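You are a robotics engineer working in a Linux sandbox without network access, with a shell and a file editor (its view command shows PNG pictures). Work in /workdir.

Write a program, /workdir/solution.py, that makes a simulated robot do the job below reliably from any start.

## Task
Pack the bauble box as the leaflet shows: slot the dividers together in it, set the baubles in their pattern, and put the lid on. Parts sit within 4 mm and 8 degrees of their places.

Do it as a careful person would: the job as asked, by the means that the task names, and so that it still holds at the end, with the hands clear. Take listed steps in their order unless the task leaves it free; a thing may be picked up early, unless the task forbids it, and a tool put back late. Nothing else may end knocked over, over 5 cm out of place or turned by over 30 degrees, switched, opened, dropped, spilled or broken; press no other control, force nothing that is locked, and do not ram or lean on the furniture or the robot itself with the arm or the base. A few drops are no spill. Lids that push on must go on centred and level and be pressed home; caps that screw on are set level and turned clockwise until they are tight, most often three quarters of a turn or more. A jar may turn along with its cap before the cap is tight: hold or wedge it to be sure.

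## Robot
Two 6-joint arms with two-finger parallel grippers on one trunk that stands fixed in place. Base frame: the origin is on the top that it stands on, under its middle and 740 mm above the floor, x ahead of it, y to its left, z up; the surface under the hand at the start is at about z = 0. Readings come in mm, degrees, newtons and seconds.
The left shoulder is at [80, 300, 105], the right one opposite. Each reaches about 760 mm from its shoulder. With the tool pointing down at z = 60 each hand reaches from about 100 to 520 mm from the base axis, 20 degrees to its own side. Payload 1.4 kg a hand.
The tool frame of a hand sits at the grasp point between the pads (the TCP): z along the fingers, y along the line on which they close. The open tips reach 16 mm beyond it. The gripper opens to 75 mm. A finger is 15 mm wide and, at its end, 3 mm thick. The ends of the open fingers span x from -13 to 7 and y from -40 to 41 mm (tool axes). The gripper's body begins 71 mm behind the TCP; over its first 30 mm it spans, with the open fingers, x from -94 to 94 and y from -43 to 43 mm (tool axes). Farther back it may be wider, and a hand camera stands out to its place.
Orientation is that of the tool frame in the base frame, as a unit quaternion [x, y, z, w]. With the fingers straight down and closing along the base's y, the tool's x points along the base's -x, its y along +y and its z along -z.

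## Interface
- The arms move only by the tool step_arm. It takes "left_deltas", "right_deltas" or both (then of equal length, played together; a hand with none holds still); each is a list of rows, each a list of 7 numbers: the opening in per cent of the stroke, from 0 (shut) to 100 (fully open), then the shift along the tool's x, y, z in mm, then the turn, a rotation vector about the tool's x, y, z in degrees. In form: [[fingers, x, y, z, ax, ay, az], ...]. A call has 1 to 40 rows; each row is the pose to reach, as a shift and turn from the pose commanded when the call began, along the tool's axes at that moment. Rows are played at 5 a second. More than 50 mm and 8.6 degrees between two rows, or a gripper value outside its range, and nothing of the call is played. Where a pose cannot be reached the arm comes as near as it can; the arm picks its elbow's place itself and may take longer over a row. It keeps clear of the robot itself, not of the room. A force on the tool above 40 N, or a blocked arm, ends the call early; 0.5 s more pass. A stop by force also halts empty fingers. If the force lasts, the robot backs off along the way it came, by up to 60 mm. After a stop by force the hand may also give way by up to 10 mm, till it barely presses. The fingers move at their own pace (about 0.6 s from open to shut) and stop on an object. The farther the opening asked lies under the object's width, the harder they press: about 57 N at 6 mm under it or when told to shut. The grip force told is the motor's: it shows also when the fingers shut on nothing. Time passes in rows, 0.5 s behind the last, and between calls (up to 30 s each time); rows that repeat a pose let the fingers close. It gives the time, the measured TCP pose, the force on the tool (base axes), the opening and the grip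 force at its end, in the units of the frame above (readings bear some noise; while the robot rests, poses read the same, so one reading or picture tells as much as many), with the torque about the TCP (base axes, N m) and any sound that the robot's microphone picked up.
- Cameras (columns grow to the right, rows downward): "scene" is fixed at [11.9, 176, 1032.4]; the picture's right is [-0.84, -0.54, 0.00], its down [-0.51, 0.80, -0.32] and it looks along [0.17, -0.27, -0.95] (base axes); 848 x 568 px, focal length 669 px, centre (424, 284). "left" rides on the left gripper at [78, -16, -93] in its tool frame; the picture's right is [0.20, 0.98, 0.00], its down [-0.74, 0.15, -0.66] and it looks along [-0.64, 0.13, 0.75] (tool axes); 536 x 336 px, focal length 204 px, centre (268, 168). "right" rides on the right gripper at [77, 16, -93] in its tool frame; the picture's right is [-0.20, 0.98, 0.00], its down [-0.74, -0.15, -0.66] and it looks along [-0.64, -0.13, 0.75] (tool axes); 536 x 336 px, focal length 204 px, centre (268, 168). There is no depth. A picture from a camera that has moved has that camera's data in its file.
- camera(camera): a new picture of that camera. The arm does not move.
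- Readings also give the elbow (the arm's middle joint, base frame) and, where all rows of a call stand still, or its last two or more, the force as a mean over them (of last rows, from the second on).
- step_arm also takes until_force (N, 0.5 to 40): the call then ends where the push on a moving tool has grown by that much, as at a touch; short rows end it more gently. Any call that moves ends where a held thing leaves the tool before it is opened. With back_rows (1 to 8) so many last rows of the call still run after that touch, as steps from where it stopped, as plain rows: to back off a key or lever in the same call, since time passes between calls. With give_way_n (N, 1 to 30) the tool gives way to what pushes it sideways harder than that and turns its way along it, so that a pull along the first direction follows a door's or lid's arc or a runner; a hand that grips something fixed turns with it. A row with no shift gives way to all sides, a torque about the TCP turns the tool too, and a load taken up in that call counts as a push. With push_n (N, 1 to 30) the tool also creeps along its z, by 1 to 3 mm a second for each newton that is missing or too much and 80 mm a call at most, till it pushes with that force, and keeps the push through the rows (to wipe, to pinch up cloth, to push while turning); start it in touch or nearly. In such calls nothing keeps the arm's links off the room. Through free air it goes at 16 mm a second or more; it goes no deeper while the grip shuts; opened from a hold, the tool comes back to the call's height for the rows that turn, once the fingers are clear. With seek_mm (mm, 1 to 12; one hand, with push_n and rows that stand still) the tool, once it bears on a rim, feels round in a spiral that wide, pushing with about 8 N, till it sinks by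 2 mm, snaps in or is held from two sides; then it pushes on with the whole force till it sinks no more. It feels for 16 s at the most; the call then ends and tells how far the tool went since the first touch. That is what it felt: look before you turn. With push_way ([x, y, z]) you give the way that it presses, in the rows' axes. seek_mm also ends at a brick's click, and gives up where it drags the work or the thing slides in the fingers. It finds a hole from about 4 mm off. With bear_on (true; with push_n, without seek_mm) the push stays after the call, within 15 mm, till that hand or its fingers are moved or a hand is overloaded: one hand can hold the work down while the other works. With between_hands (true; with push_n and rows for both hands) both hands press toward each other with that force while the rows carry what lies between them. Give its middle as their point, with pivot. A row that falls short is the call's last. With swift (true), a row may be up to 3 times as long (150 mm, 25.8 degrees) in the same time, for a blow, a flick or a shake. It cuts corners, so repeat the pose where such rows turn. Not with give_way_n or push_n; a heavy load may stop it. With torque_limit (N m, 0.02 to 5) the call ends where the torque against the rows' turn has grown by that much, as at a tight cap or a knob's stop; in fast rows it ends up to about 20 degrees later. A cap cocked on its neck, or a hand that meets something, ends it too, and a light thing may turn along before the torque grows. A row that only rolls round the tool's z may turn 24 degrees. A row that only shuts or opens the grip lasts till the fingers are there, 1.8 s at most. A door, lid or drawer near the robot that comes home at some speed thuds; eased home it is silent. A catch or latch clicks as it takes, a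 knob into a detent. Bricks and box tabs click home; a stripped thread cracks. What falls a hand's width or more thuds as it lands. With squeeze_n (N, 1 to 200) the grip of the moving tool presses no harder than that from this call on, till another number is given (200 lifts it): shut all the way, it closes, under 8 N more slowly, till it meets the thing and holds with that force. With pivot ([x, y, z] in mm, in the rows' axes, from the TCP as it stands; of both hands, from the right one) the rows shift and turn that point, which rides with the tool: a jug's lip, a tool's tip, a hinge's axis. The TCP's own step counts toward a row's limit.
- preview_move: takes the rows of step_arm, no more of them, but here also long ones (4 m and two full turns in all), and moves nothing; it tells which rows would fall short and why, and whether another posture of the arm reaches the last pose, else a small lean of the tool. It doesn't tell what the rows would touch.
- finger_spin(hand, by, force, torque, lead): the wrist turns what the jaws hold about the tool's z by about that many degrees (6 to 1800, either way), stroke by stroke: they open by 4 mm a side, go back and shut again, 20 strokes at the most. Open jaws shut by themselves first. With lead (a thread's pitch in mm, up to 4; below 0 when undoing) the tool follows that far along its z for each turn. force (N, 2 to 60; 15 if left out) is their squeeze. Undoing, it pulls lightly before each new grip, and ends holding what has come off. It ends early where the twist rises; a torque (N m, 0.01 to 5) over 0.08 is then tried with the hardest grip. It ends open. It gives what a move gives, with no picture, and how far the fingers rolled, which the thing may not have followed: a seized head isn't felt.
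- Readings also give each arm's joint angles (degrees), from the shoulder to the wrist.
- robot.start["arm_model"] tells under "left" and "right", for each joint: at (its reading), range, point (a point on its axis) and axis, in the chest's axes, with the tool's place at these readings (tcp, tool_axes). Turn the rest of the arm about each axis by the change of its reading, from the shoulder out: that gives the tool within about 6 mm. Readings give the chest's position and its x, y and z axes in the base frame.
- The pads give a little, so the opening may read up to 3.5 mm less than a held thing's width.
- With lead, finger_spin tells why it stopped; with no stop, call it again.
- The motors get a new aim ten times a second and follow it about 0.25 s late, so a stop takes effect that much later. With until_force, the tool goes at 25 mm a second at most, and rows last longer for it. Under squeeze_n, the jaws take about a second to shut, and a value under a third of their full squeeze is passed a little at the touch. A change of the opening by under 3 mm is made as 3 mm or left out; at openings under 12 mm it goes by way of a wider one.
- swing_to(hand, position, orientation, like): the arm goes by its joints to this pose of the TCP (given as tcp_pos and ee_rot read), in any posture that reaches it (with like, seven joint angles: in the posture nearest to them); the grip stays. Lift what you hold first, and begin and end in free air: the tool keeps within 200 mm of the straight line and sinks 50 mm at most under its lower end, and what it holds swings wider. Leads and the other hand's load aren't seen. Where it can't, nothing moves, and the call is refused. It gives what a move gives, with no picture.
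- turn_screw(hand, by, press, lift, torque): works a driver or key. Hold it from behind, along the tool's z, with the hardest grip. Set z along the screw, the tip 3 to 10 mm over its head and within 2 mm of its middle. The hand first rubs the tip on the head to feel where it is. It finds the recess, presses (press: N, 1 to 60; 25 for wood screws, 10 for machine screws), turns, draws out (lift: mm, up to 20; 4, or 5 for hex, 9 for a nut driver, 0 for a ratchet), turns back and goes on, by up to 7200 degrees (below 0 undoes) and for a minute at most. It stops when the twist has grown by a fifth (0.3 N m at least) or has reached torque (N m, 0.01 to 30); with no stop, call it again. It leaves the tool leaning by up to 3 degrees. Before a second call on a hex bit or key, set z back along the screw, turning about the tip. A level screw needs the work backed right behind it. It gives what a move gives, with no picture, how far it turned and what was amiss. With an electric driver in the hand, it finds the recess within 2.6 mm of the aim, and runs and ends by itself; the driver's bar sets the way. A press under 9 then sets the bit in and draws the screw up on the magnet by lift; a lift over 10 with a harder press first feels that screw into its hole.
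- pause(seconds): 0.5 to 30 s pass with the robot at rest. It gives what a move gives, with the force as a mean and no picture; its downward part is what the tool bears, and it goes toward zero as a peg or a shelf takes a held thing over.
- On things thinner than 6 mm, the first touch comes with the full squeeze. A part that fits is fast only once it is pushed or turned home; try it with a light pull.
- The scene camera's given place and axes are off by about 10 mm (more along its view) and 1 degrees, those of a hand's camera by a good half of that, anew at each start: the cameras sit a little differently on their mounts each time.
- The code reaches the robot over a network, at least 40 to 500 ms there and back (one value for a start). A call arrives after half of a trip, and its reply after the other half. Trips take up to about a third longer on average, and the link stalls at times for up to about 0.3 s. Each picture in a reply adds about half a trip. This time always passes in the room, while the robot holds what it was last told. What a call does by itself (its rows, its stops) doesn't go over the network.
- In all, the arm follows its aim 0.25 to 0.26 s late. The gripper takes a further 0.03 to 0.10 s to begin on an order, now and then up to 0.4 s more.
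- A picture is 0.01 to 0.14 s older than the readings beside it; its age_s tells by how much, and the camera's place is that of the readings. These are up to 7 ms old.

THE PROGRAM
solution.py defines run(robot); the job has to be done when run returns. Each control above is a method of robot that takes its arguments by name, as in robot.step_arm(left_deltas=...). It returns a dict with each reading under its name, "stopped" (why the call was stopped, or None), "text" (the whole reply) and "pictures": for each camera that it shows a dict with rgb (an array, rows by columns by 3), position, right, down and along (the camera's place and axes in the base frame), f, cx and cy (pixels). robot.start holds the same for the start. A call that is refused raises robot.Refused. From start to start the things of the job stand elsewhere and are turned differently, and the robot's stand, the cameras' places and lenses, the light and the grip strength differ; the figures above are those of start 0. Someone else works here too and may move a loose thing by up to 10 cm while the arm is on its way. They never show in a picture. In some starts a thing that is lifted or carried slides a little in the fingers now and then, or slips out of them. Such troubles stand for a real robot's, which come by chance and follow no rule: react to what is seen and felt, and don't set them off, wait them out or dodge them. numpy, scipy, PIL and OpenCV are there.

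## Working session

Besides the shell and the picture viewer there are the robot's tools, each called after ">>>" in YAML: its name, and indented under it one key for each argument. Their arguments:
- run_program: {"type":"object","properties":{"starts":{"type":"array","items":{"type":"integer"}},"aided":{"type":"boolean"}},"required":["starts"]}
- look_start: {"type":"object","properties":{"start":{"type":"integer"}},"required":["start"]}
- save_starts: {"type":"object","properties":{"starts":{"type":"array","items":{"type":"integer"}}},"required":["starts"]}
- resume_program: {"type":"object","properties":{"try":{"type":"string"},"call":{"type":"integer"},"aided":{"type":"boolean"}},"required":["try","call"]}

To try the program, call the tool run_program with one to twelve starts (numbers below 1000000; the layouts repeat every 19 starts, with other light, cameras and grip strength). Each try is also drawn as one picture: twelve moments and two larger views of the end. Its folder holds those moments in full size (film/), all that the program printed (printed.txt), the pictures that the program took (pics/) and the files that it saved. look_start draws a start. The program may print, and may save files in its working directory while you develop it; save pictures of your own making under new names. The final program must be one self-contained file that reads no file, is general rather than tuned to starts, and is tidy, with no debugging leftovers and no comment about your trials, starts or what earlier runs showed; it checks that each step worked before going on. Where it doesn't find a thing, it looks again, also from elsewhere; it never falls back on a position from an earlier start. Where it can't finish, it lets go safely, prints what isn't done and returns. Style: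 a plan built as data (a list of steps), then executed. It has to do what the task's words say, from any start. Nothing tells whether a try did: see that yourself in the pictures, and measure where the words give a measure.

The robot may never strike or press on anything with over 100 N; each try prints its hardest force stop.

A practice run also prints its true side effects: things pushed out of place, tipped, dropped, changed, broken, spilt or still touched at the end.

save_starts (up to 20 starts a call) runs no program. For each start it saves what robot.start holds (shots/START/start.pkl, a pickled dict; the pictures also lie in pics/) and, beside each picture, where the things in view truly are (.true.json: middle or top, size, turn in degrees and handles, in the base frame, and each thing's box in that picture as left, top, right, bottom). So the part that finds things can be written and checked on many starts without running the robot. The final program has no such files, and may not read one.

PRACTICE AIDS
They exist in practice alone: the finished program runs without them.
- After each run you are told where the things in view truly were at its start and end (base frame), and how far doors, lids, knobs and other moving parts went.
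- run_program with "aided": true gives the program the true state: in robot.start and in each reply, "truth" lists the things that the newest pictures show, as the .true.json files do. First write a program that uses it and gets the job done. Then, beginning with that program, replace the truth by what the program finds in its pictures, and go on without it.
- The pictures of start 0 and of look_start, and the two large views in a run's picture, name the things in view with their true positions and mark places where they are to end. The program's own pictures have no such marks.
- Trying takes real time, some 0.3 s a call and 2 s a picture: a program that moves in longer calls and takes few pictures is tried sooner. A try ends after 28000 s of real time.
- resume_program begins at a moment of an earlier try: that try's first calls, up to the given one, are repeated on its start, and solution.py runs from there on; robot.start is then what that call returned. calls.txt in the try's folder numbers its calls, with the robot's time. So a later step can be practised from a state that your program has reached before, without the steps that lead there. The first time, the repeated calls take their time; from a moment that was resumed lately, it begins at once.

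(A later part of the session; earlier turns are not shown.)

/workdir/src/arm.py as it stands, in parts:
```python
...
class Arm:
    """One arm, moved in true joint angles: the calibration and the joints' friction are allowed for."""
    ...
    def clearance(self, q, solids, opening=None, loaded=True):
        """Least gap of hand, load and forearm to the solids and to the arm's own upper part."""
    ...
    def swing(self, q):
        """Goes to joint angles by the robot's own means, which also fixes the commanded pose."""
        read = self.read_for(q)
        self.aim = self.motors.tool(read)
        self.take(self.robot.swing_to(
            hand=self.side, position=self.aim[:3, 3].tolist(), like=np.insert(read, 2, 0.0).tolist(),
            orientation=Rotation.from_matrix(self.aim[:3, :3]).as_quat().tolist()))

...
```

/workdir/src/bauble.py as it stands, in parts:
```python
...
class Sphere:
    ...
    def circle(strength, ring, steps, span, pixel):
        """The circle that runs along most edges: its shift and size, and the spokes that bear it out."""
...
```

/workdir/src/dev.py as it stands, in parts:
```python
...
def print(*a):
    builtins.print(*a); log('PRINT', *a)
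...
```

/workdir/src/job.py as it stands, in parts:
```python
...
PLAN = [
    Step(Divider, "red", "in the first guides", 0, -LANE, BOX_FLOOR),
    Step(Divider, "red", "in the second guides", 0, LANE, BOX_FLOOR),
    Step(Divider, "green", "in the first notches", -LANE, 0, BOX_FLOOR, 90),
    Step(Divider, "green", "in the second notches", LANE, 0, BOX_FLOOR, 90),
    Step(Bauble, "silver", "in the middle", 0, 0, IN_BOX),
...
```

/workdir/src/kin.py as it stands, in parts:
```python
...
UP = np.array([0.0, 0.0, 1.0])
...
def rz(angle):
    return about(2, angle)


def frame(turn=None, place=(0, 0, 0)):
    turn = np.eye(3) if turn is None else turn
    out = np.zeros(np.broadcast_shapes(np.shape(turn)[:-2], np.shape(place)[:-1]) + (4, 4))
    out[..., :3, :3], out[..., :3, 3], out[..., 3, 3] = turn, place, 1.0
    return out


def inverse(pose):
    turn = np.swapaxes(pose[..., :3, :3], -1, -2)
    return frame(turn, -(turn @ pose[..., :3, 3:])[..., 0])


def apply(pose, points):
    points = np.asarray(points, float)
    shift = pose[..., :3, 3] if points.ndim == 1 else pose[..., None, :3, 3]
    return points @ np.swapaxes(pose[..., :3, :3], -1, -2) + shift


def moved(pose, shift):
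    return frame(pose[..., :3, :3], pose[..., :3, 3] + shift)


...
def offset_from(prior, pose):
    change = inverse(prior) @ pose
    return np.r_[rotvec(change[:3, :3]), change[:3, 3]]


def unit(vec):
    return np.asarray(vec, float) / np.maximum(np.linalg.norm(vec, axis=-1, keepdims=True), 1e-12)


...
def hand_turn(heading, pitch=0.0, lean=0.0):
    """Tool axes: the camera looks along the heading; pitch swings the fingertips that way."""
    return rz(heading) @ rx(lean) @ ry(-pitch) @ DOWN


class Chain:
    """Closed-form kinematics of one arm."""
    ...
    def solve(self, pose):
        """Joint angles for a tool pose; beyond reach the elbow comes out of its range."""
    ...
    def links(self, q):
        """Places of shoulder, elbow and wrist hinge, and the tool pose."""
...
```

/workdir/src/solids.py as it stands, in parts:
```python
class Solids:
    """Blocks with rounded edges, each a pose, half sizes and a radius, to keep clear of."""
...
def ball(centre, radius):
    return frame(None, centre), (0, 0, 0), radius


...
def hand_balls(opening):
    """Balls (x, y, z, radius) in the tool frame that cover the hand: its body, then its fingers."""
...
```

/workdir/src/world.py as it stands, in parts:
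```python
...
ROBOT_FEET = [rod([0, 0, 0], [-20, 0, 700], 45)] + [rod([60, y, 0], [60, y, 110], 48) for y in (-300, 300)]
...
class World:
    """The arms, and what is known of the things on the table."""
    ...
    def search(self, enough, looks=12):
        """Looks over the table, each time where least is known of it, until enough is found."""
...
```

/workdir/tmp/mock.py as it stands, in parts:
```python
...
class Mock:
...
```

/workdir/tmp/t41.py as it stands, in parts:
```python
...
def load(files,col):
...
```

View /workdir/tmp/s.png

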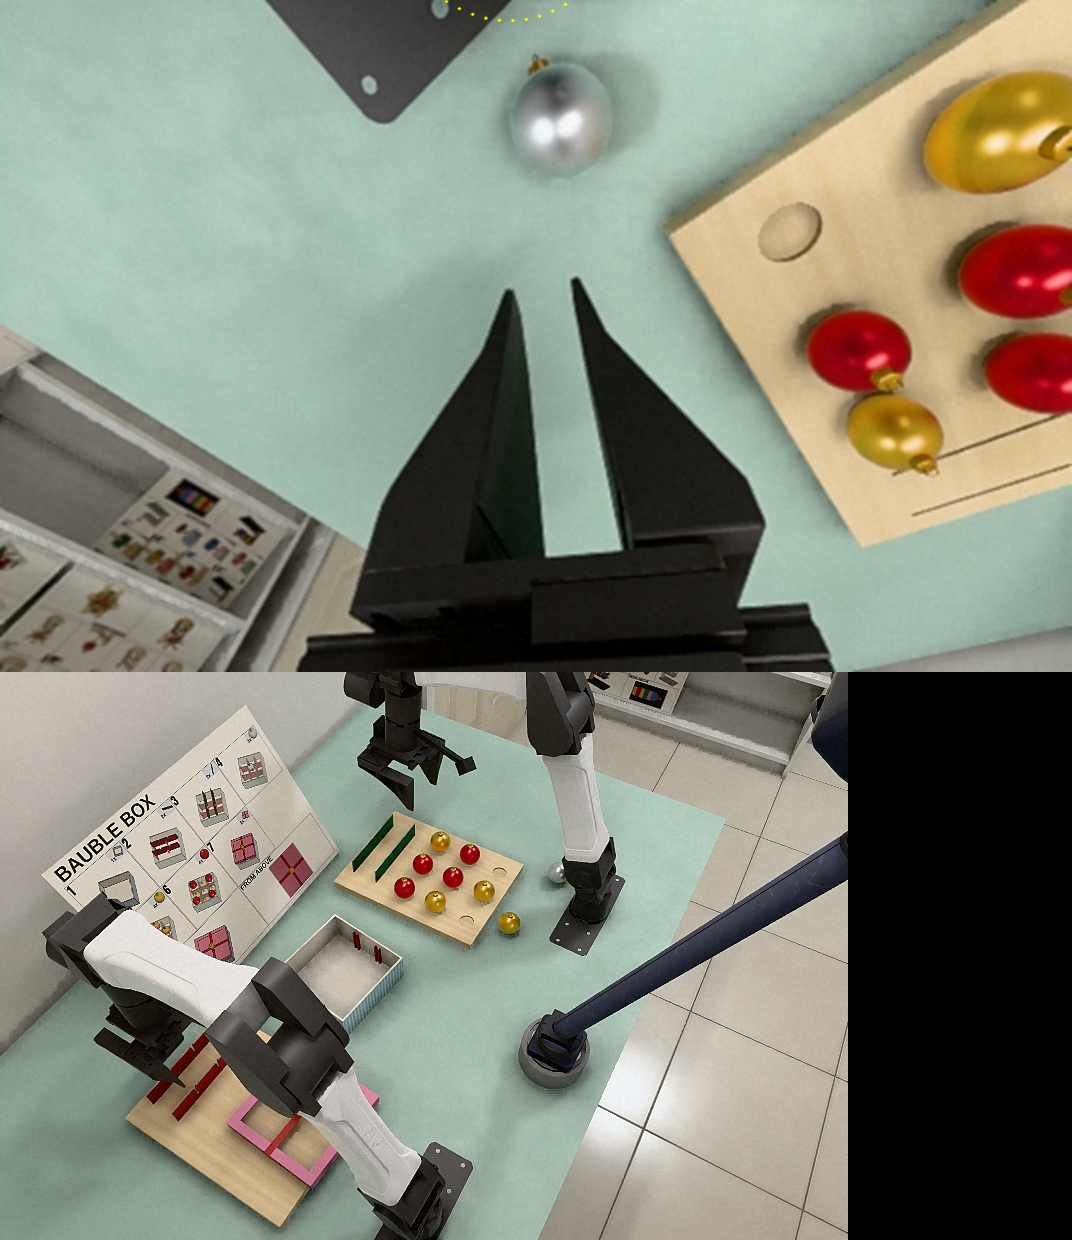

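```bash
cd /workdir && cat build.sh && cat > src/probe.py <<'EOF'


import pickle
def run(robot):
    a = Arm(robot, 'right'); a.fellow = a
    a.swing(np.array([-25.0, 5, 110, 70, 90, 0]))
    out = []
    for place in ([136, -334, 18], [150, -300, 18]):
        for h in range(-150, 111, 20):
            for p in (-40, -25, -10, 5, 20):
                turn = hand_turn(h, p); pose = frame(turn, place - turn @ [0, 0, 9.0])
                q = a.motors.solve(pose); m = np.minimum(q - Chain.LOW, Chain.HIGH - q).min()
                if m < 0: continue
                steps = [offset_from(a.aim, x) for x in (moved(pose, [60, 0, 80]), pose)]
                try: r = robot.preview_move(right_deltas=[[66, *s[3:], *s[:3]] for s in steps])['text']
                except Exception as e: r = repr(e)
                out.append((place, h, p, q, r))
    pickle.dump(out, open('prev.pkl', 'wb'))
    print(len(out)); print(out[0][4]); print(out[len(out) // 4][4])
EOF
./build.sh src/probe.py
```

```text
#!/bin/bash
# usage: build.sh [extra files...]
cd /workdir/src; cat $(cat ORDER) > /workdir/solution.py; cd /workdir
for f in "$@"; do cat $f >> solution.py; done
python3 -m py_compile solution.py && wc -l solution.py
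2147 solution.py
```

>>> run_program:
  starts: [5]
  aided: true

```text
start 5: the program ran to its end; ended at 31 s after 132 calls; force stops 0; side effects: none; picture: runs/014_start5/film.png
truly, at the start (base frame, mm): bauble box middle [352.0, 47.0, 27.0], turned 83.0 degrees; red divider middle [416.0, 294.0, 26.0], turned -91.0 degrees; red divider middle [464.0, 293.0, 26.0], turned -91.0 degrees; green divider middle [412.0, -220.0, 26.0], turned -90.0 degrees; green divider middle [460.0, -220.0, 26.0], turned -90.0 degrees; silver bauble middle [135.0, -336.0, 17.0], turned -61.0 degrees; gold bauble middle [164.0, -188.0, 21.0], turned 59.0 degrees; gold bauble middle [230.0, -220.0, 33.0], turned -90.0 degrees; gold bauble middle [354.0, -284.0, 33.0], turned -90.0 degrees; gold bauble middle [292.0, -156.0, 33.0], turned -90.0 degrees; red bauble middle [292.0, -220.0, 33.0], turned -90.0 degrees; red bauble middle [354.0, -156.0, 33.0], turned -90.0 degrees; red bauble middle [292.0, -284.0, 33.0], turned -90.0 degrees; red bauble middle [354.0, -220.0, 33.0], turned -90.0 degrees; window lid middle [267.0, 263.0, 37.0], turned 86.0 degrees; parts board middle [344.0, 296.0, 8.0], turned -91.0 degrees
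truly, at the end (base frame, mm): bauble box middle [352.0, 47.0, 27.0], turned 83.0 degrees; red divider middle [416.0, 294.0, 26.0], turned -91.0 degrees; red divider middle [464.0, 293.0, 26.0], turned -91.0 degrees; green divider middle [412.0, -220.0, 26.0], turned -90.0 degrees; green divider middle [460.0, -220.0, 26.0], turned -90.0 degrees; silver bauble middle [135.0, -336.0, 17.0], turned -61.0 degrees; gold bauble middle [164.0, -188.0, 21.0], turned 59.0 degrees; gold bauble middle [230.0, -220.0, 33.0], turned -90.0 degrees; gold bauble middle [354.0, -284.0, 33.0], turned -90.0 degrees; gold bauble middle [292.0, -156.0, 33.0], turned -90.0 degrees; red bauble middle [292.0, -220.0, 33.0], turned -90.0 degrees; red bauble middle [354.0, -156.0, 33.0], turned -90.0 degrees; red bauble middle [292.0, -284.0, 33.0], turned -90.0 degrees; red bauble middle [354.0, -220.0, 33.0], turned -90.0 degrees; window lid middle [267.0, 263.0, 37.0], turned 86.0 degrees; parts board middle [344.0, 296.0, 8.0], turned -91.0 degrees
131
right hand would fall short: row 1, 2 (row 1: the arm would meet the robot's body; short by 12.0 mm and 16.0 degrees; no clear posture reaches the last pose from here)
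right hand would fall short: row 2 (row 2: the arm would meet the robot's body; short by 73.0 mm and 0.0 degrees; no clear posture reaches the last pose from here)
```

```bash
cd /workdir/tmp && cat > t47.py <<'EOF'
from mock import *
import re
out=pickle.load(open('../runs/014_start5/prev.pkl','rb'))
r=Mock(5); W=World(r,PLAN); a=W.arms['right']; a.chain=a.motors
S=Solids(ROBOT_FEET); far=Solids([ball([3000,0,0],1)])
last=None
for place,h,p,q,t in out:
    m=re.search(r'row 2: ([^;]*); short by ([\d.]+) mm and ([\d.]+)',t)
    s='ok' if 'fall short' not in t else (f'{float(m[2]):.0f}mm' if m else ('r1' if 'row 1, 2' not in t else 'X'))
    if (place[0],h)!=last: print(f'\n{place[0]} h{h:4d}',end=' ')
    last=(place[0],h)
    print(f'| p{p} {s} c{a.clearance(q,S,50):.0f}',end=' ')
print(); print({re.sub(r'[\d.]+','N',o[4]) for o in out})
EOF
python3 t47.py
```

```text
136 h-150 | p-40 X c-43 | p-25 X c-45 | p-10 X c-51 | p5 X c-48 
136 h-130 | p-40 98mm c-22 | p-25 94mm c-39 | p-10 87mm c-39 | p5 78mm c-43 
136 h-110 | p-40 64mm c-8 | p-25 65mm c-19 | p-10 65mm c-36 | p5 68mm c-43 | p20 66mm c-37 
136 h -90 | p-40 32mm c-11 | p-25 46mm c-7 | p-10 61mm c-17 | p5 69mm c-37 | p20 75mm c-50 
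136 h -70 | p-40 X c-12 | p-25 15mm c-20 | p-10 17mm c-18 | p5 55mm c-19 | p20 69mm c-36 
136 h -50 | p-40 r1 c-12 | p-25 ok c-27 | p-10 10mm c-40 | p5 16mm c-36 | p20 45mm c-25 
136 h -30 | p-40 r1 c-9 | p-25 19mm c-27 | p-10 40mm c-49 | p5 56mm c-59 | p20 73mm c-44 
136 h -10 | p-40 r1 c-11 | p-25 30mm c-28 | p-10 57mm c-49 | p5 83mm c-53 | p20 X c-35 
136 h  10 | p-40 X c-13 | p-25 30mm c-25 | p-10 53mm c-32 | p5 76mm c-23 | p20 100mm c-25 
136 h  30 | p-40 X c-12 | p-25 29mm c-15 | p-10 38mm c-9 | p5 50mm c-27 | p20 65mm c-43 
136 h  50 | p-40 17mm c-9 | p-25 39mm c-6 | p-10 56mm c-25 | p5 67mm c-42 | p20 75mm c-47 
136 h  70 | p-40 55mm c-9 | p-25 61mm c-28 | p-10 63mm c-40 | p5 66mm c-38 | p20 69mm c-38 
136 h  90 | p-40 78mm c-29 | p-25 74mm c-42 | p-10 75mm c-41 | p5 74mm c-50 
136 h 110 | p-40 X c-54 | p-25 X c-45 | p-10 97mm c-54 | p5 85mm c-47 
150 h-150 | p-40 X c-52 | p-25 X c-59 | p-10 X c-51 
150 h-130 | p-40 X c-45 | p-25 X c-39 | p-10 97mm c-49 | p5 79mm c-41 
150 h-110 | p-40 73mm c-23 | p-25 72mm c-36 | p-10 69mm c-33 | p5 65mm c-42 
150 h -90 | p-40 46mm c-1 | p-25 53mm c-19 | p-10 55mm c-32 | p5 58mm c-35 | p20 57mm c-31 
150 h -70 | p-40 ok c-5 | p-25 27mm c1 | p-10 47mm c-16 | p5 59mm c-33 | p20 66mm c-43 
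150 h -50 | p-40 r1 c-7 | p-25 ok c-12 | p-10 ok c-10 | p5 39mm c-18 | p20 56mm c-36 
150 h -30 | p-40 r1 c-8 | p-25 ok c-21 | p-10 ok c-32 | p5 4mm c-29 | p20 35mm c-18 
150 h -10 | p-40 r1 c-5 | p-25 9mm c-23 | p-10 36mm c-45 | p5 59mm c-61 | p20 83mm c-39 
150 h  10 | p-40 r1 c-5 | p-25 22mm c-23 | p-10 50mm c-45 | p5 78mm c-61 | p20 X c-39 
150 h  30 | p-40 r1 c-8 | p-25 24mm c-21 | p-10 47mm c-32 | p5 67mm c-29 | p20 84mm c-18 
150 h  50 | p-40 X c-7 | p-25 22mm c-12 | p-10 28mm c-10 | p5 42mm c-18 | p20 60mm c-36 
150 h  70 | p-40 8mm c-5 | p-25 25mm c1 | p-10 46mm c-16 | p5 56mm c-33 | p20 66mm c-43 
150 h  90 | p-40 46mm c-1 | p-25 53mm c-19 | p-10 54mm c-32 | p5 57mm c-35 | p20 56mm c-31 
150 h 110 | p-40 71mm c-23 | p-25 70mm c-36 | p-10 69mm c-33 | p5 66mm c-42 
{"right hand would fall short: row N (row N: the arm would meet the robot's body; short by N mm and N degrees; no clear posture reaches the last pose from here; it does with the tool turned by [-N, N, -N] degrees about the base axes)", "right hand would fall short: row N (row N: the arm would meet the robot's body; short by N mm and N degrees; no clear posture reaches the last pose from here; it does with the tool turned by [N, N, -N] degrees about the base axes)", "right hand would fall short: row N (row N: the arm would meet the robot's body; short by N mm and N degrees; no clear posture reaches the last pose from here)", "right hand would fall short: row N (row N: the arm would meet the robot's body; short by N mm and N degrees; no clear posture reaches the last pose from here; it does with the tool turned by [N, N, N] degrees about the base axes)", "right hand would fall short: row N (row N: the arm would meet the robot's body; short by N mm and N degrees; no clear posture reaches the last pose from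 here; it does with the tool turned by [-N, N, N] degrees about the base axes)", 'right hand would fall short: row N, N (row N: joint N at its end (N is at the shoulder); short by N mm and N degrees; no clear posture reaches the last pose from here)', 'right hand would fall short: row N, N (row N: joint N at its end (N is at the shoulder); short by N mm and N degrees; no clear posture reaches the last pose from here; it does with the tool turned by [-N, N, N] degrees about the base axes)', 'right hand would fall short: row N (row N: joint N at its end (N is at the shoulder); short by N mm and N degrees; another posture of the arm reaches the last pose)', "right hand would fall short: row N, N (row N: the arm would meet the robot's body; short by N mm and N degrees; no clear posture reaches the last pose from here)", 'every row is in reach'}
```

```bash
cd /workdir && cat > src/probe.py <<'EOF'


import pickle
def run(robot):
    out = []; rng = np.random.default_rng(1)
    for side, n in (('right', 750), ('left', 250)):
        a = Arm(robot, side); a.fellow = a
        a.swing(np.array([-15.0, 15, 95, 70, 90, 0])); k = 0
        while k < n:
            b = rng.uniform(-35, 35); z = rng.uniform(20, 50) if rng.random() < 0.6 else rng.uniform(50, 200)
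            turn = rz(b) @ hand_turn(rng.uniform(-115, 115), rng.uniform(-55, 40), rng.uniform(-25, 25) * (rng.random() < 0.6))
            radii = np.arange(280.0, 30.0, -10.0)
            poses = frame(turn, a.motors.base * [1, 1, 0] + np.outer(radii, rz(b)[:, 0]) + z * UP)
            q = a.motors.solve(poses); ok = np.minimum(q - Chain.LOW, Chain.HIGH - q).min(axis=1) > 0.5
            if ok.sum() < 8: continue
            i = int(np.argmax(ok)); j = i + int(np.argmin(np.r_[ok[i:], False])) - 1
            if j - i < 7: continue
            steps = [offset_from(a.aim, x) for x in (poses[i], poses[j])]
            try: r = robot.preview_move(**{side + '_deltas': [[66, *s[3:], *s[:3]] for s in steps]})['text']
            except Exception as e: r = repr(e)
            out.append((side, poses[i], poses[j], r)); k += 1
    pickle.dump(out, open('prev.pkl', 'wb'))
    print(len(out))
EOF
./build.sh src/probe.py
```

```text
2151 solution.py
```

>>> run_program:
  starts: [5]

```text
start 5: the program ran to its end; ended at 227 s after 1002 calls; force stops 0; side effects: none; picture: runs/015_start5/film.png
truly, at the start (base frame, mm): bauble box middle [352.0, 47.0, 27.0], turned 83.0 degrees; red divider middle [416.0, 294.0, 26.0], turned -91.0 degrees; red divider middle [464.0, 293.0, 26.0], turned -91.0 degrees; green divider middle [412.0, -220.0, 26.0], turned -90.0 degrees; green divider middle [460.0, -220.0, 26.0], turned -90.0 degrees; silver bauble middle [135.0, -336.0, 17.0], turned -61.0 degrees; gold bauble middle [164.0, -188.0, 21.0], turned 59.0 degrees; gold bauble middle [230.0, -220.0, 33.0], turned -90.0 degrees; gold bauble middle [354.0, -284.0, 33.0], turned -90.0 degrees; gold bauble middle [292.0, -156.0, 33.0], turned -90.0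 degrees; red bauble middle [292.0, -220.0, 33.0], turned -90.0 degrees; red bauble middle [354.0, -156.0, 33.0], turned -90.0 degrees; red bauble middle [292.0, -284.0, 33.0], turned -90.0 degrees; red bauble middle [354.0, -220.0, 33.0], turned -90.0 degrees; window lid middle [267.0, 263.0, 37.0], turned 86.0 degrees; parts board middle [344.0, 296.0, 8.0], turned -91.0 degrees
truly, at the end (base frame, mm): bauble box middle [352.0, 47.0, 27.0], turned 83.0 degrees; red divider middle [416.0, 294.0, 26.0], turned -91.0 degrees; red divider middle [464.0, 293.0, 26.0], turned -91.0 degrees; green divider middle [412.0, -220.0, 26.0], turned -90.0 degrees; green divider middle [460.0, -220.0, 26.0], turned -90.0 degrees; silver bauble middle [135.0, -336.0, 17.0], turned -61.0 degrees; gold bauble middle [164.0, -188.0, 21.0], turned 59.0 degrees; gold bauble middle [230.0, -220.0, 33.0], turned -90.0 degrees; gold bauble middle [354.0, -284.0, 33.0], turned -90.0 degrees; gold bauble middle [292.0, -156.0, 33.0], turned -90.0 degrees; red bauble middle [292.0, -220.0, 33.0], turned -90.0 degrees; red bauble middle [354.0, -156.0, 33.0], turned -90.0 degrees; red bauble middle [292.0, -284.0, 33.0], turned -90.0 degrees; red bauble middle [354.0, -220.0, 33.0], turned -90.0 degrees; window lid middle [267.0, 263.0, 37.0], turned 86.0 degrees; parts board middle [344.0, 296.0, 8.0], turned -91.0 degrees
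1000
```

```bash
cd /workdir; cd tmp && cat > t48.py <<'EOF'
from mock import *
import re, collections
out=pickle.load(open('../runs/015_start5/prev.pkl','rb'))
print(collections.Counter(re.sub(r'[\d.]+','N',o[3].split(';')[0]) for o in out))
D=[]
for side,a,b,t in out:
    m=re.search(r"fall short: row 2 \(row 2: the arm would meet the robot's body; short by ([\d.]+) mm and ([\d.]+)",t)
    if m:
        way=unit(a[:3,3]-b[:3,3]); D.append((side,moved(b,way*float(m[1])),float(m[1]),float(m[2]),way,True))
    elif 'every row' in t: D.append((side,b,0,0,unit(a[:3,3]-b[:3,3]),False))
print(len(D),np.percentile([d[3] for d in D],[50,80,90,95,99]))
pickle.dump(D,open('bound.pkl','wb'))
r=Mock(5); W=World(r,PLAN); S=Solids(ROBOT_FEET)
for side in W.arms:
    a=W.arms[side]; a.chain=a.motors
    q=np.array([a.motors.solve(d[1]) for d in D if d[0]==side and d[5] and d[3]<1]); c=a.clearance(q,S,50)
    print(side,len(q),np.percentile(c,[1,5,25,50,75,95,99]))
EOF
python3 t48.py
```

```text
Counter({"right hand would fall short: row N (row N: the arm would meet the robot's body": 646, "left hand would fall short: row N (row N: the arm would meet the robot's body": 214, 'every row is in reach': 139, 'right hand would fall short: row N, N (row N: joint N at its end (N is at the shoulder)': 1})
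999 [0. 0. 0. 0. 0.]
left 214 [-33.05 -24.81  -9.38   2.77   7.96  20.54  31.76]
right 646 [-34.29 -27.51  -8.49   3.62  10.4   18.81  32.86]
```

```bash
cd /workdir/tmp && cat > t49.py <<'EOF'
from mock import *
from scipy.optimize import least_squares
D=pickle.load(open('bound.pkl','rb'))
mir=int(sys.argv[1]); K=int(sys.argv[2])
def prep(D,back=0):
    out=[]
    for side,p,_,_,way,hit in D:
        p=moved(p,way*back); ch=Chain(side); q=ch.solve(p); sh,el,hi,tool=ch.links(q)
        inv=inverse(tool); m=np.array([1,-1 if (side=='left' and mir) else 1,1])
        up=unit(el-sh); lat=rz(ch.sign*q[0])[:,1]; fr=np.cross(lat,up)
        out.append([apply(inv,ch.base*[1,1,0])*m,inv[:3,:3]@UP*m,apply(inv,sh)*m,inv[:3,:3]@up*m,inv[:3,:3]@fr*m,apply(inv,hi)*m])
    return np.array(out)
X=prep(D); hit=np.array([d[5] for d in D]); left=np.array([d[0]=='left' for d in D])
XF=np.vstack([prep(D,b) for b in (15,40)])
def seg(P,a,u,t0,t1):
    t=np.clip(np.sum((P-a[:,None])*u[:,None],-1),t0,t1); return np.linalg.norm(P-a[:,None]-t[...,None]*u[:,None],axis=-1)
def parts(v,X):
    B=v[8:].reshape(-1,4); P=np.broadcast_to(B[:,:3],(len(X),len(B),3))
    col=seg(P,X[:,0],X[:,1],0,v[0])-v[1]
    up=seg(P,X[:,2]+v[2]*X[:,4],X[:,3],v[3],264)-40
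    sh=np.linalg.norm(P-(X[:,2]+v[4]*X[:,4]+v[5]*X[:,3])[:,None],axis=-1)-v[6]
    return np.stack([col,up,sh],-1)-B[:,3][None,:,None]
def gap(v,X): return parts(v,X).min(axis=(1,2))
def res(v,v0):
    g=gap(v,X); return np.r_[np.where(hit,g,np.minimum(g,0)),np.minimum(gap(v,XF),0),0.03*(v-v0)]
best=None; rng=np.random.default_rng(0)
base=np.array([[85,16,-117,24],[-44,0,-166,44],[-60,50,-80,20],[-60,-50,-80,20],[-10,50,-80,20],[-10,-50,-80,20],[0,25,5,8],[0,-25,5,8],[-44,0,-118,36],[42,0,-125,16],[-85,0,-80,16],[0,30,-40,10],[0,-30,-40,10]],float)[:K]
for k in range(4):
    v0=np.r_[70,45,0,0,0,0,45,0,base.ravel()]; v=v0+rng.normal(0,8,len(v0))*(k>0)
    r=least_squares(res,v,args=(v0,),loss='soft_l1',f_scale=2,max_nfev=60)
    if best is None or r.cost<best.cost: best=r
v=best.x; g=gap(v,X)
print(best.cost,v[:8]); P=parts(v,X)[hit]; w=np.unravel_index(P.reshape(len(P),-1).argmin(1),P.shape[1:])
for i,b in enumerate(v[8:].reshape(-1,4)): print(b.round(0),[int(((w[0]==i)&(w[1]==j)).sum()) for j in range(3)])
for m in (hit&~left,hit&left): print(np.percentile(g[m],[1,5,25,50,75,95,99]))
EOF
(python3 t49.py 1 13 > a.txt &) ; python3 t49.py 0 13; sleep 5; cat a.txt
```

```text
2130.923510131758 [ 82.82 140.94 148.22  14.23 158.81  56.53  42.41   0.  ]
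[ -11.    3. -155.  -31.] [4, 184, 51]
[ -60.   -9. -230.  -32.] [0, 5, 15]
[ -45.    1. -162.  -38.] [0, 58, 16]
[ -34.  -10. -153.  -36.] [0, 56, 30]
[ -35.    9. -169.  -36.] [0, 45, 31]
[ -38.   -8. -175.  -37.] [0, 29, 20]
[-74.   1.  -2. -34.] [3, 0, 0]
[-22.   5. -94. -35.] [9, 20, 3]
[ -54.   -0. -170.  -33.] [0, 72, 18]
[ -37.    8. -210.  -34.] [0, 16, 19]
[ -42.   -1. -147.  -37.] [0, 52, 14]
[ -38.   11. -137.  -36.] [0, 30, 15]
[ -31.  -14. -123.  -35.] [5, 32, 8]
[-4.48 -2.89 -0.91  0.36  1.78  4.75  7.45]
[-6.97 -3.71 -1.1   0.39  2.4   6.67  8.84]
2139.188814641816 [ 70.7  146.57 150.39  21.69 124.14   3.57  43.41  -0.02]
[ -10.    4. -160.  -30.] [5, 255, 18]
[ -67.  -25. -246.  -29.] [0, 6, 0]
[ -57.   -2. -167.  -29.] [0, 83, 25]
[ -47.   -2. -133.  -35.] [0, 30, 5]
[ -40.    6. -152.  -37.] [0, 55, 14]
[ -40.   -6. -153.  -36.] [0, 66, 21]
[-59.   0.  -6. -39.] [17, 0, 0]
[-37.  -6. -55. -34.] [1, 2, 12]
[ -46.    2. -152.  -38.] [0, 29, 0]
[ -33.    2. -165.  -34.] [0, 54, 11]
[-101.  -13.  -79.  -17.] [0, 0, 0]
[ -39.    7. -129.  -34.] [2, 60, 25]
[ -32.  -13. -140.  -36.] [1, 46, 17]
[-5.04 -3.63 -1.1   0.17  1.7   5.85 11.19]
[-5.11 -3.65 -1.16  0.33  1.69  7.07 10.44]
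```

```bash
cd /workdir/tmp && cat > t50.py <<'EOF'
from mock import *
D=[d for d in pickle.load(open('bound.pkl','rb')) if d[5]]
Q=np.array([Chain(d[0]).solve(d[1]) for d in D]); P=np.array([d[1][:3,3]-Chain(d[0]).base*[1,1,0] for d in D]); left=np.array([d[0]=='left' for d in D])
Wp=np.array([apply(d[1],Chain.WRIST_IN_TOOL)-Chain(d[0]).base*[1,1,0] for d in D])
im=np.full((800,1200,3),255,np.uint8)
def plot(k,x,y,c,name):
    x0,y0=(k%3)*400,(k//3)*400; n=lambda v:(v-v.min())/(np.ptp(v)+1e-9)
    col=cv2.applyColorMap(np.uint8(255*n(c))[:,None],cv2.COLORMAP_JET)[:,0]
    for a,b,cc in zip(n(x),n(y),col): cv2.circle(im,(int(x0+10+380*a),int(y0+390-360*b)),2,cc.tolist(),-1)
    cv2.putText(im,f'{name} x {x.min():.0f}..{x.max():.0f} y {y.min():.0f}..{y.max():.0f}',(x0+5,y0+15),0,.45,(0,0,0),1)
pitch=Q[:,1]+Q[:,2]+Q[:,3]-180
plot(0,Q[:,3],Q[:,2],Q[:,5],'q3 vs q4 c=q6'); plot(1,Q[:,5],Q[:,2],Q[:,3],'q3 vs q6 c=q4'); plot(2,Q[:,1],Q[:,2],Q[:,3],'q3 vs q2 c=q4')
plot(3,np.hypot(Wp[:,0],Wp[:,1]),Wp[:,2],pitch,'wrist z vs r c=pitch'); plot(4,np.hypot(P[:,0],P[:,1]),P[:,2],pitch,'tcp z vs r'); plot(5,Q[:,3],Q[:,2],Q[:,4],'q3 vs q4 c=q5')
cv2.imwrite('s.png',im)
EOF
python3 t50.py
```

```text
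(no output)
```

View /workdir/tmp/s.png

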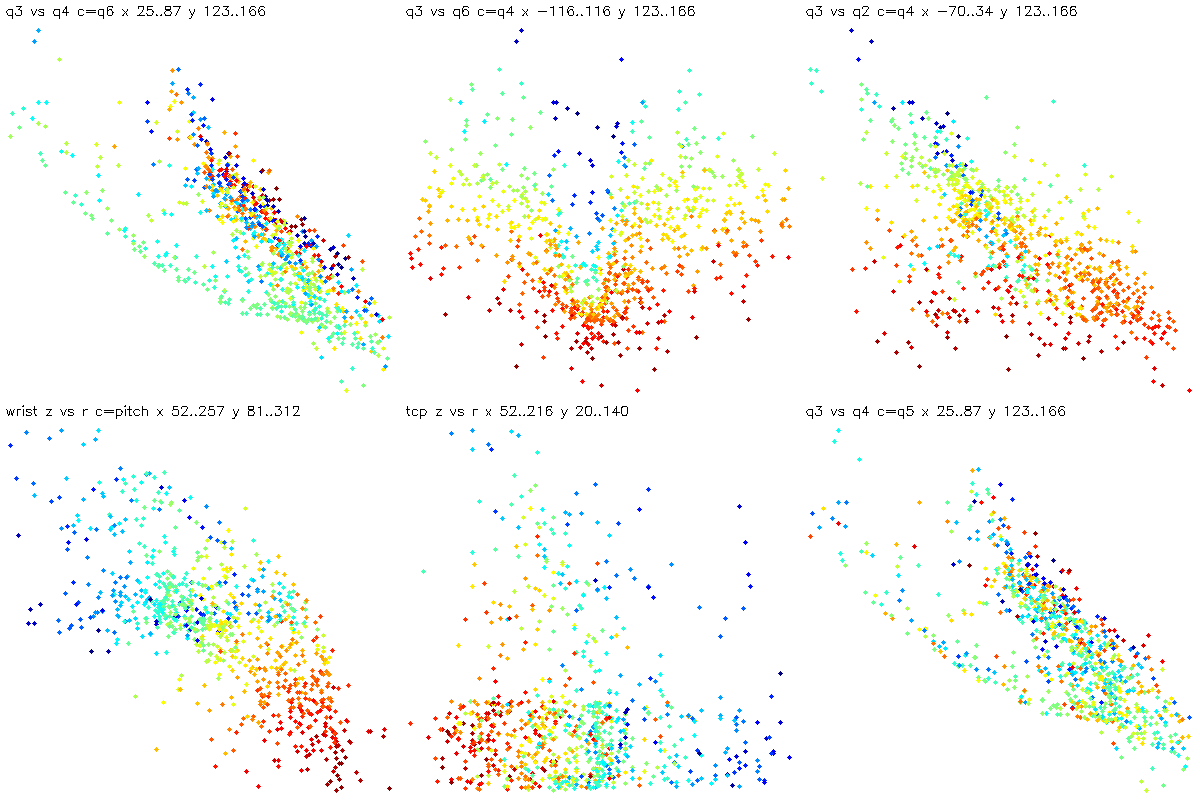

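```bash
cd /workdir/tmp && cat > t49.py <<'EOF'
from mock import *
from scipy.optimize import least_squares
D=pickle.load(open('bound.pkl','rb'))
mir=int(sys.argv[1]); K=int(sys.argv[2])
def prep(D,back=0):
    out=[]
    for side,p,_,_,way,hit in D:
        p=moved(p,way*back); ch=Chain(side); q=ch.solve(p); sh,el,hi,tool=ch.links(q)
        inv=inverse(tool); m=np.array([1,-1 if (side=='left' and mir) else 1,1])
        up=unit(el-sh); lat=rz(ch.sign*q[0])[:,1]; fr=np.cross(lat,up)
        out.append([apply(inv,ch.base*[1,1,0])*m,inv[:3,:3]@UP*m,apply(inv,sh)*m,inv[:3,:3]@up*m,inv[:3,:3]@fr*m,apply(inv,hi)*m])
    return np.array(out)
X=prep(D); hit=np.array([d[5] for d in D]); left=np.array([d[0]=='left' for d in D])
XF=prep(D,25)
def seg(P,a,u,t0,t1):
    t=np.clip(np.sum((P-a[:,None])*u[:,None],-1),t0,t1); return np.linalg.norm(P-a[:,None]-t[...,None]*u[:,None],axis=-1)
def parts(v,X):
    B=v[8:].reshape(-1,4); P=np.broadcast_to(B[:,:3],(len(X),len(B),3))
    col=seg(P,X[:,0],X[:,1],0,v[0])-v[1]
    up=seg(P,X[:,2]+v[2]*X[:,4],X[:,3],v[3],264)-v[7]
    sh=np.linalg.norm(P-(X[:,2]+v[4]*X[:,4]+v[5]*X[:,3])[:,None],axis=-1)-v[6]
    return np.stack([col,up,sh],-1)-B[:,3][None,:,None]
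def gap(v,X): return parts(v,X).min(axis=(1,2))
def res(v,v0):
    g=gap(v,X); return np.r_[np.where(hit,g,np.minimum(g,0)),np.minimum(gap(v,XF),0),0.08*(v-v0)]
best=None; rng=np.random.default_rng(0)
base=np.array([[85,16,-117,24],[-44,0,-166,44],[-44,0,-110,44],[-44,0,-60,44],[-10,30,-10,15],[-10,-30,-10,15],[-50,50,-80,20],[-50,-50,-80,20],[42,0,-125,16],[-85,0,-80,16],[0,30,-40,10],[0,-30,-40,10]],float)[:K]
for k in range(4):
    v0=np.r_[70,45,0,0,0,0,45,35,base.ravel()]; v=v0+rng.normal(0,5,len(v0))*(k>0)
    lo=np.r_[0,20,-40,-30,-40,-40,20,15,np.tile([-200,-200,-300,0],len(base))]; hi=np.r_[110,80,40,100,40,100,80,70,np.tile([200,200,100,130],len(base))]
    r=least_squares(res,np.clip(v,lo+1,hi-1),args=(v0,),bounds=(lo,hi),loss='soft_l1',f_scale=3,max_nfev=50)
    if best is None or r.cost<best.cost: best=r
v=best.x; g=gap(v,X)
print(best.cost,v[:8]); P=parts(v,X)[hit]; w=np.unravel_index(P.reshape(len(P),-1).argmin(1),P.shape[1:])
for i,b in enumerate(v[8:].reshape(-1,4)): print(b.round(0),[int(((w[0]==i)&(w[1]==j)).sum()) for j in range(3)])
for m in (hit&~left,hit&left): print(np.percentile(g[m],[1,5,25,50,75,95,99]))
EOF
(python3 t49.py 1 8 > a.txt &) ; python3 t49.py 0 8; sleep 5; cat a.txt
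```

```text
7888.17757960848 [44.89 51.49 40.    2.56 40.   31.79 25.16 15.99]
[  62.   13. -134.   27.] [1, 212, 104]
[ -81.    4. -212.   74.] [0, 0, 5]
[ -31.   -3. -111.   46.] [0, 8, 0]
[-49.  -0. -89.  65.] [0, 85, 19]
[-10.  27. -11.  25.] [14, 19, 0]
[ 35. -47. -54.   0.] [3, 35, 34]
[ -8.  43. -87.  24.] [0, 85, 47]
[-10. -43. -88.  24.] [1, 124, 64]
[-10.32  -6.24  -1.74  -0.13   1.93  11.64  21.7 ]
[-23.55 -15.64  -2.95   0.28   5.64  21.53  28.64]
6011.18593966208 [ 2.41 77.61 36.04  0.65 40.   21.15 25.3  20.82]
[  59.   15. -129.   27.] [1, 216, 92]
[ -76.   33. -204.   52.] [0, 1, 8]
[ -19.   -1. -123.   30.] [0, 6, 0]
[-45.  21. -90.  41.] [1, 20, 20]
[-12.  20. -25.  25.] [28, 11, 6]
[-12. -29. -28.  23.] [68, 27, 15]
[-11.  39. -84.  25.] [0, 78, 59]
[-16. -39. -89.  27.] [1, 118, 84]
[-11.16  -5.3   -2.24  -0.4    1.99  13.14  22.01]
[-8.75 -4.61 -1.57  0.15  2.67 16.96 23.91]
```

```bash
cd /workdir/tmp && sed -i 's/lo=np.r_\[0,20,-40,-30,-40,-40,20,15,/lo=np.r_[0,20,-40,-60,-40,-60,20,15,/; s/hi=np.r_\[110,80,40,100,40,100,80,70,/hi=np.r_[110,90,70,150,70,150,90,70,/; s/v0=np.r_\[70,45,0,0,0,0,45,35/v0=np.r_[60,55,20,0,20,10,45,35/; s/0.08\*(v-v0)/0.05*(v-v0)/; s/for k in range(4)/for k in range(6)/; s/rng.normal(0,5,/rng.normal(0,9,/' t49.py && cat >> t49.py <<'EOF'
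Q=np.array([Chain(d[0]).solve(d[1]) for d in D]); 
for i in np.argsort(-g*hit)[:14]: print(D[i][0],Q[i].round(0),round(g[i]),(D[i][1][:3,3]-Chain(D[i][0]).base*[1,1,0]).round(0),D[i][2])
EOF
(python3 t49.py 1 12 > a.txt &) ; python3 t49.py 1 8; sleep 25; head -16 a.txt
```

```text
5145.306590147044 [96.98 58.68 62.67  4.55 69.99 34.41 20.02 17.49]
[  44.   13. -136.   20.] [9, 221, 86]
[ -34.   37. -181.    0.] [0, 3, 7]
[ -51.    0. -102.   45.] [0, 58, 14]
[ -16.  -37. -101.   12.] [2, 121, 53]
[-25.  18.   2.  23.] [17, 4, 0]
[ 15. -38. -64.   0.] [1, 53, 25]
[-18.  25. -96.  23.] [1, 106, 56]
[ -26.  -29. -127.   11.] [0, 22, 1]
[-10.21  -4.71  -2.06  -0.28   1.84  10.46  20.24]
[-10.35  -6.21  -1.65   0.39   2.47  13.21  23.2 ]
right [-77.   3. 140.  63.  58.  62.] 29 [146. -97.  43.] 135.0
left [ 71.  13. 136.  66. 112. -58.] 29 [130. -76.  21.] 111.0
right [ 55. -29. 152.  42. 124.  50.] 28 [146.  95.  22.] 114.0
right [ 47.  22. 127.  76.  90. -35.] 27 [87. 58. 26.] 65.0
right [ 83.   5. 144.  59. 130. -46.] 27 [144.  95.  45.] 132.0
right [-30.  34. 123.  80.  96.  23.] 25 [ 82. -49.  24.] 55.0
left [-75.  29. 131.  73.  67.  40.] 25 [111.  67.  25.] 90.0
left [-73.  19. 133.  68.  65.  16.] 24 [107.  74.  25.] 90.0
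right [ 68.  12. 138.  66. 114. -49.] 22 [129.  60.  25.] 102.0
right [-77.  13. 141.  64.  53.  44.] 21 [143. -72.  38.] 120.0
left [ 61. -11. 148.  54. 117. -67.] 21 [158. -52.  29.] 126.0
left [-75.  -5. 145.  58.  62.  57.] 20 [138.  84.  33.] 122.0
left [-81.  21. 134.  73.  60.  25.] 19 [114.  78.  44.] 98.0
right [-77.   8. 143.  64.  51.  43.] 19 [148. -69.  49.] 123.0
```

```bash
cd /workdir/tmp && cat > t51.py <<'EOF'
from mock import *
D=[d for d in pickle.load(open('bound.pkl','rb')) if d[5]]
Q=np.array([Chain(d[0]).solve(d[1]) for d in D]); left=np.array([d[0]=='left' for d in D])
# upper arm axis in the tool frame (mirrored for left): draw lines seen along the tool's z and y
im=np.full((700,1400,3),255,np.uint8)
for d,q in zip(D,Q):
    if abs(q[0])>45: continue
    ch=Chain(d[0]); sh,el,hi,tool=ch.links(q); m=np.array([1,-1 if d[0]=='left' else 1,1])
    a,b=apply(inverse(tool),np.array([sh,el]))*m
    for k,(z,col) in enumerate(((-130,(0,0,255)),(-90,(0,160,0)))):
        t=(z-a[2])/(b[2]-a[2]); p=a+t*(b-a)
        c=col if t>0 else (255,0,0)
        if t<=0: p=a
        cv2.circle(im,(int(k*700+350+p[0]*1.6),int(350-p[1]*1.6)),2,c,-1)
for k in (0,1):
    for b in np.vstack(hand_balls(50)):
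        if b[2]<-70: cv2.circle(im,(int(k*700+350+b[0]*1.6),int(350-b[1]*1.6)),int(b[3]*1.6),(150,150,150),1)
cv2.imwrite('s.png',im)
EOF
python3 t51.py
```

```text
(no output)
```

View /workdir/tmp/s.png

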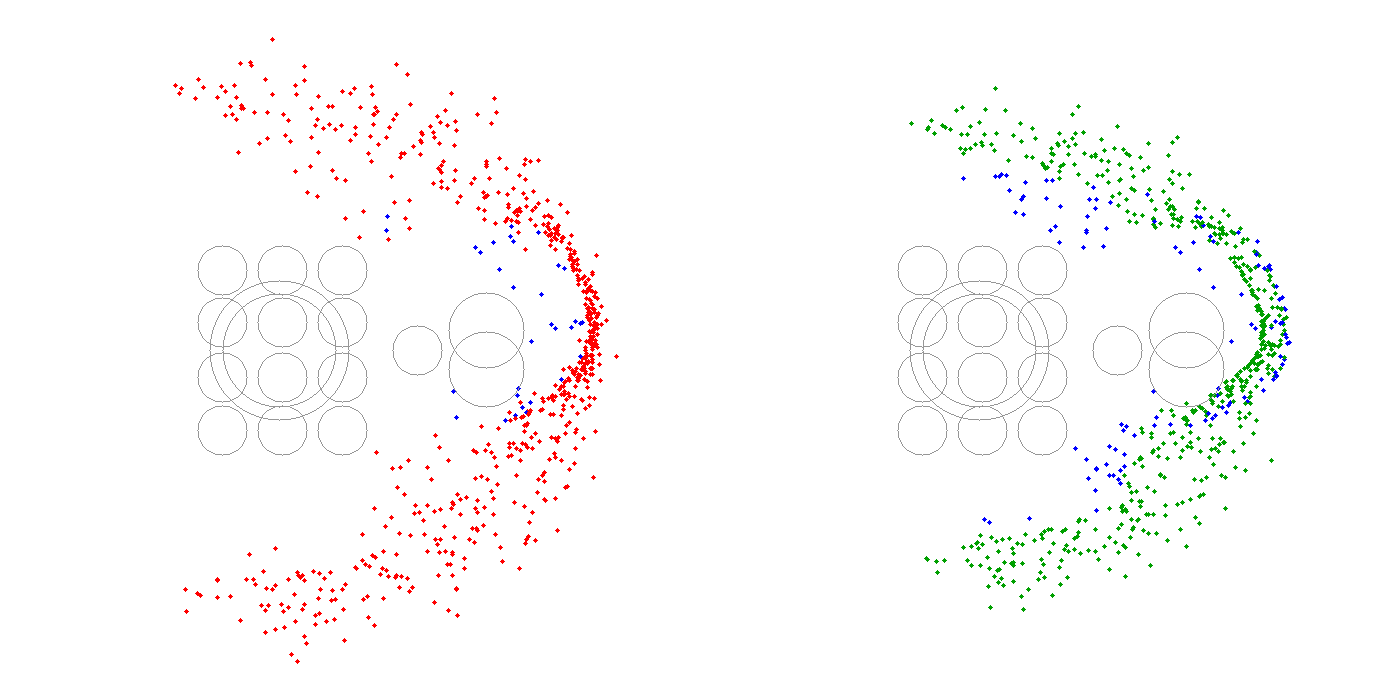

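```bash
cd /workdir/tmp && cat > t52.py <<'EOF'
from mock import *
from scipy.optimize import least_squares
D=pickle.load(open('bound.pkl','rb')); K=int(sys.argv[1])
HB=np.vstack(hand_balls(50))
def prep(D,back=0):
    out=[];pts=[]
    for side,p,_,_,way,hit in D:
        p=moved(p,way*back); ch=Chain(side); q=ch.solve(p); sh,el,hi,tool=ch.links(q)
        inv=inverse(tool); m=np.array([1,ch.sign,1])
        up=unit(el-sh); fr=np.cross(rz(ch.sign*q[0])[:,1],up)
        out.append([apply(inv,sh)*m,inv[:3,:3]@up*m,inv[:3,:3]@fr*m]); pts.append(apply(tool,HB[:,:3])-ch.base*[1,1,0])
    return np.array(out),np.array(pts)
X=prep(D); hit=np.array([d[5] for d in D]); XF=prep(D,25)
def seg(P,a,u,t0,t1):
    t=np.clip(np.sum((P-a[:,None])*u[:,None],-1),t0,t1); return np.linalg.norm(P-a[:,None]-t[...,None]*u[:,None],axis=-1)
def parts(v,XP):
    X,H=XP; B=v[8:].reshape(-1,4); P=np.broadcast_to(B[:,:3],(len(X),len(B),3))
    up=seg(P,X[:,0]+v[0]*X[:,2],X[:,1],v[1],264)-B[:,3]
    col=np.linalg.norm(np.maximum(np.abs(H)-[0,0,v[2]],0),axis=-1)-v[3]-HB[:,3]
    pl=np.linalg.norm(np.maximum(np.abs(H)-[v[4],v[5],0],0),axis=-1)-v[6]-HB[:,3]
    return np.c_[col.min(1),pl.min(1),up]
def gap(v,X): return parts(v,X).min(axis=1)
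def res(v,v0):
    g=gap(v,X); return np.r_[np.where(hit,g,np.minimum(g,0)),np.minimum(gap(v,XF),0),0.04*(v-v0)]
best=None; rng=np.random.default_rng(0)
base=np.array([[44,13,-136,37],[-51,0,-102,62],[-16,-37,-101,29],[-18,25,-96,40],[15,-38,-64,17],[0,30,-60,20]],float)[:K]
for k in range(5):
    v0=np.r_[62,5,60,45,20,80,35,0,base.ravel()]; v=v0+rng.normal(0,7,len(v0))*(k>0)
    r=least_squares(res,v,args=(v0,),loss='soft_l1',f_scale=3,max_nfev=50)
    if best is None or r.cost<best.cost: best=r
v=best.x; g=gap(v,X)
print(best.cost,v[:8]); print(v[8:].reshape(-1,4).round(0),np.bincount(parts(v,X)[hit].argmin(1)))
print(np.percentile(g[hit],[1,5,25,50,75,95,99]))
EOF
(python3 t52.py 4 > a.txt &) ; python3 t52.py 6; sleep 3; cat a.txt
```

```text
4103.6329783117735 [160.81  21.6   72.71  45.01  51.29  90.17  11.99   0.  ]
[[ -24.    3. -161.    9.]
 [ -48.    1. -195.    9.]
 [ -49.   -1. -165.    6.]
 [ -11.    4. -154.    5.]
 [ -42.   -3. -143.    5.]
 [  12.   28.  -60.    6.]] [ 45  33 194 179 194 105 110]
[-7.09 -4.42 -1.66  0.18  2.12  8.68 14.92]
5606.906071634348 [74.77 17.2  45.97 47.51 -1.65 84.05 57.21 -0.  ]
[[  41.   13. -145.   34.]
 [ -40.   -0. -119.   59.]
 [  -9.  -32.  -85.   25.]
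 [ -19.   22.  -98.   39.]] [ 16 101 277 254  96 116]
[-14.01  -7.41  -2.6   -0.07   3.34   7.53  12.89]
```

```bash
cd /workdir/tmp && python3 - <<'EOF'
s=open('t52.py').read()
s=s.replace("up=seg(P,X[:,0]+v[0]*X[:,2],X[:,1],v[1],264)-B[:,3]","up=np.c_[seg(P[:,:1],X[:,0],X[:,1],0,264),np.sum((P[:,1:]-X[:,None,0])*X[:,None,2],-1)]-B[:,3]")
s=s.replace("base=np.array([[44,13,-136,37],[-51,0,-102,62],[-16,-37,-101,29],[-18,25,-96,40],[15,-38,-64,17],[0,30,-60,20]],float)","base=np.array([[82,16,-117,66],[-30,0,-160,165],[-20,30,-90,110],[-20,-30,-90,110]],float)")
open('t53.py','w').write(s)
EOF
(python3 t53.py 2 > a.txt &) ; python3 t53.py 4; sleep 3; cat a.txt
```

```text
13968.488236689349 [ 63.15   4.29   5.19  53.7  -20.43  74.43  78.4    2.3 ]
[[  80.   19. -123.   65.]
 [  17.   58.   90.  -35.]
 [ -80.    2.   14.   54.]
 [  67. -167.  234. -206.]] [  0 178 298 152  42 190]
[-52.52 -17.1   -4.86   0.32   4.84  11.65  21.71]
15708.490577123615 [ 62.     5.    56.37  31.7  -16.52  76.51  74.64  -0.  ]
[[  81.   20. -124.   64.]
 [ -26.    0.   44.   45.]] [  0 163 281 416]
[-47.74 -21.16  -5.26   0.28   5.46  13.98  18.93]
```

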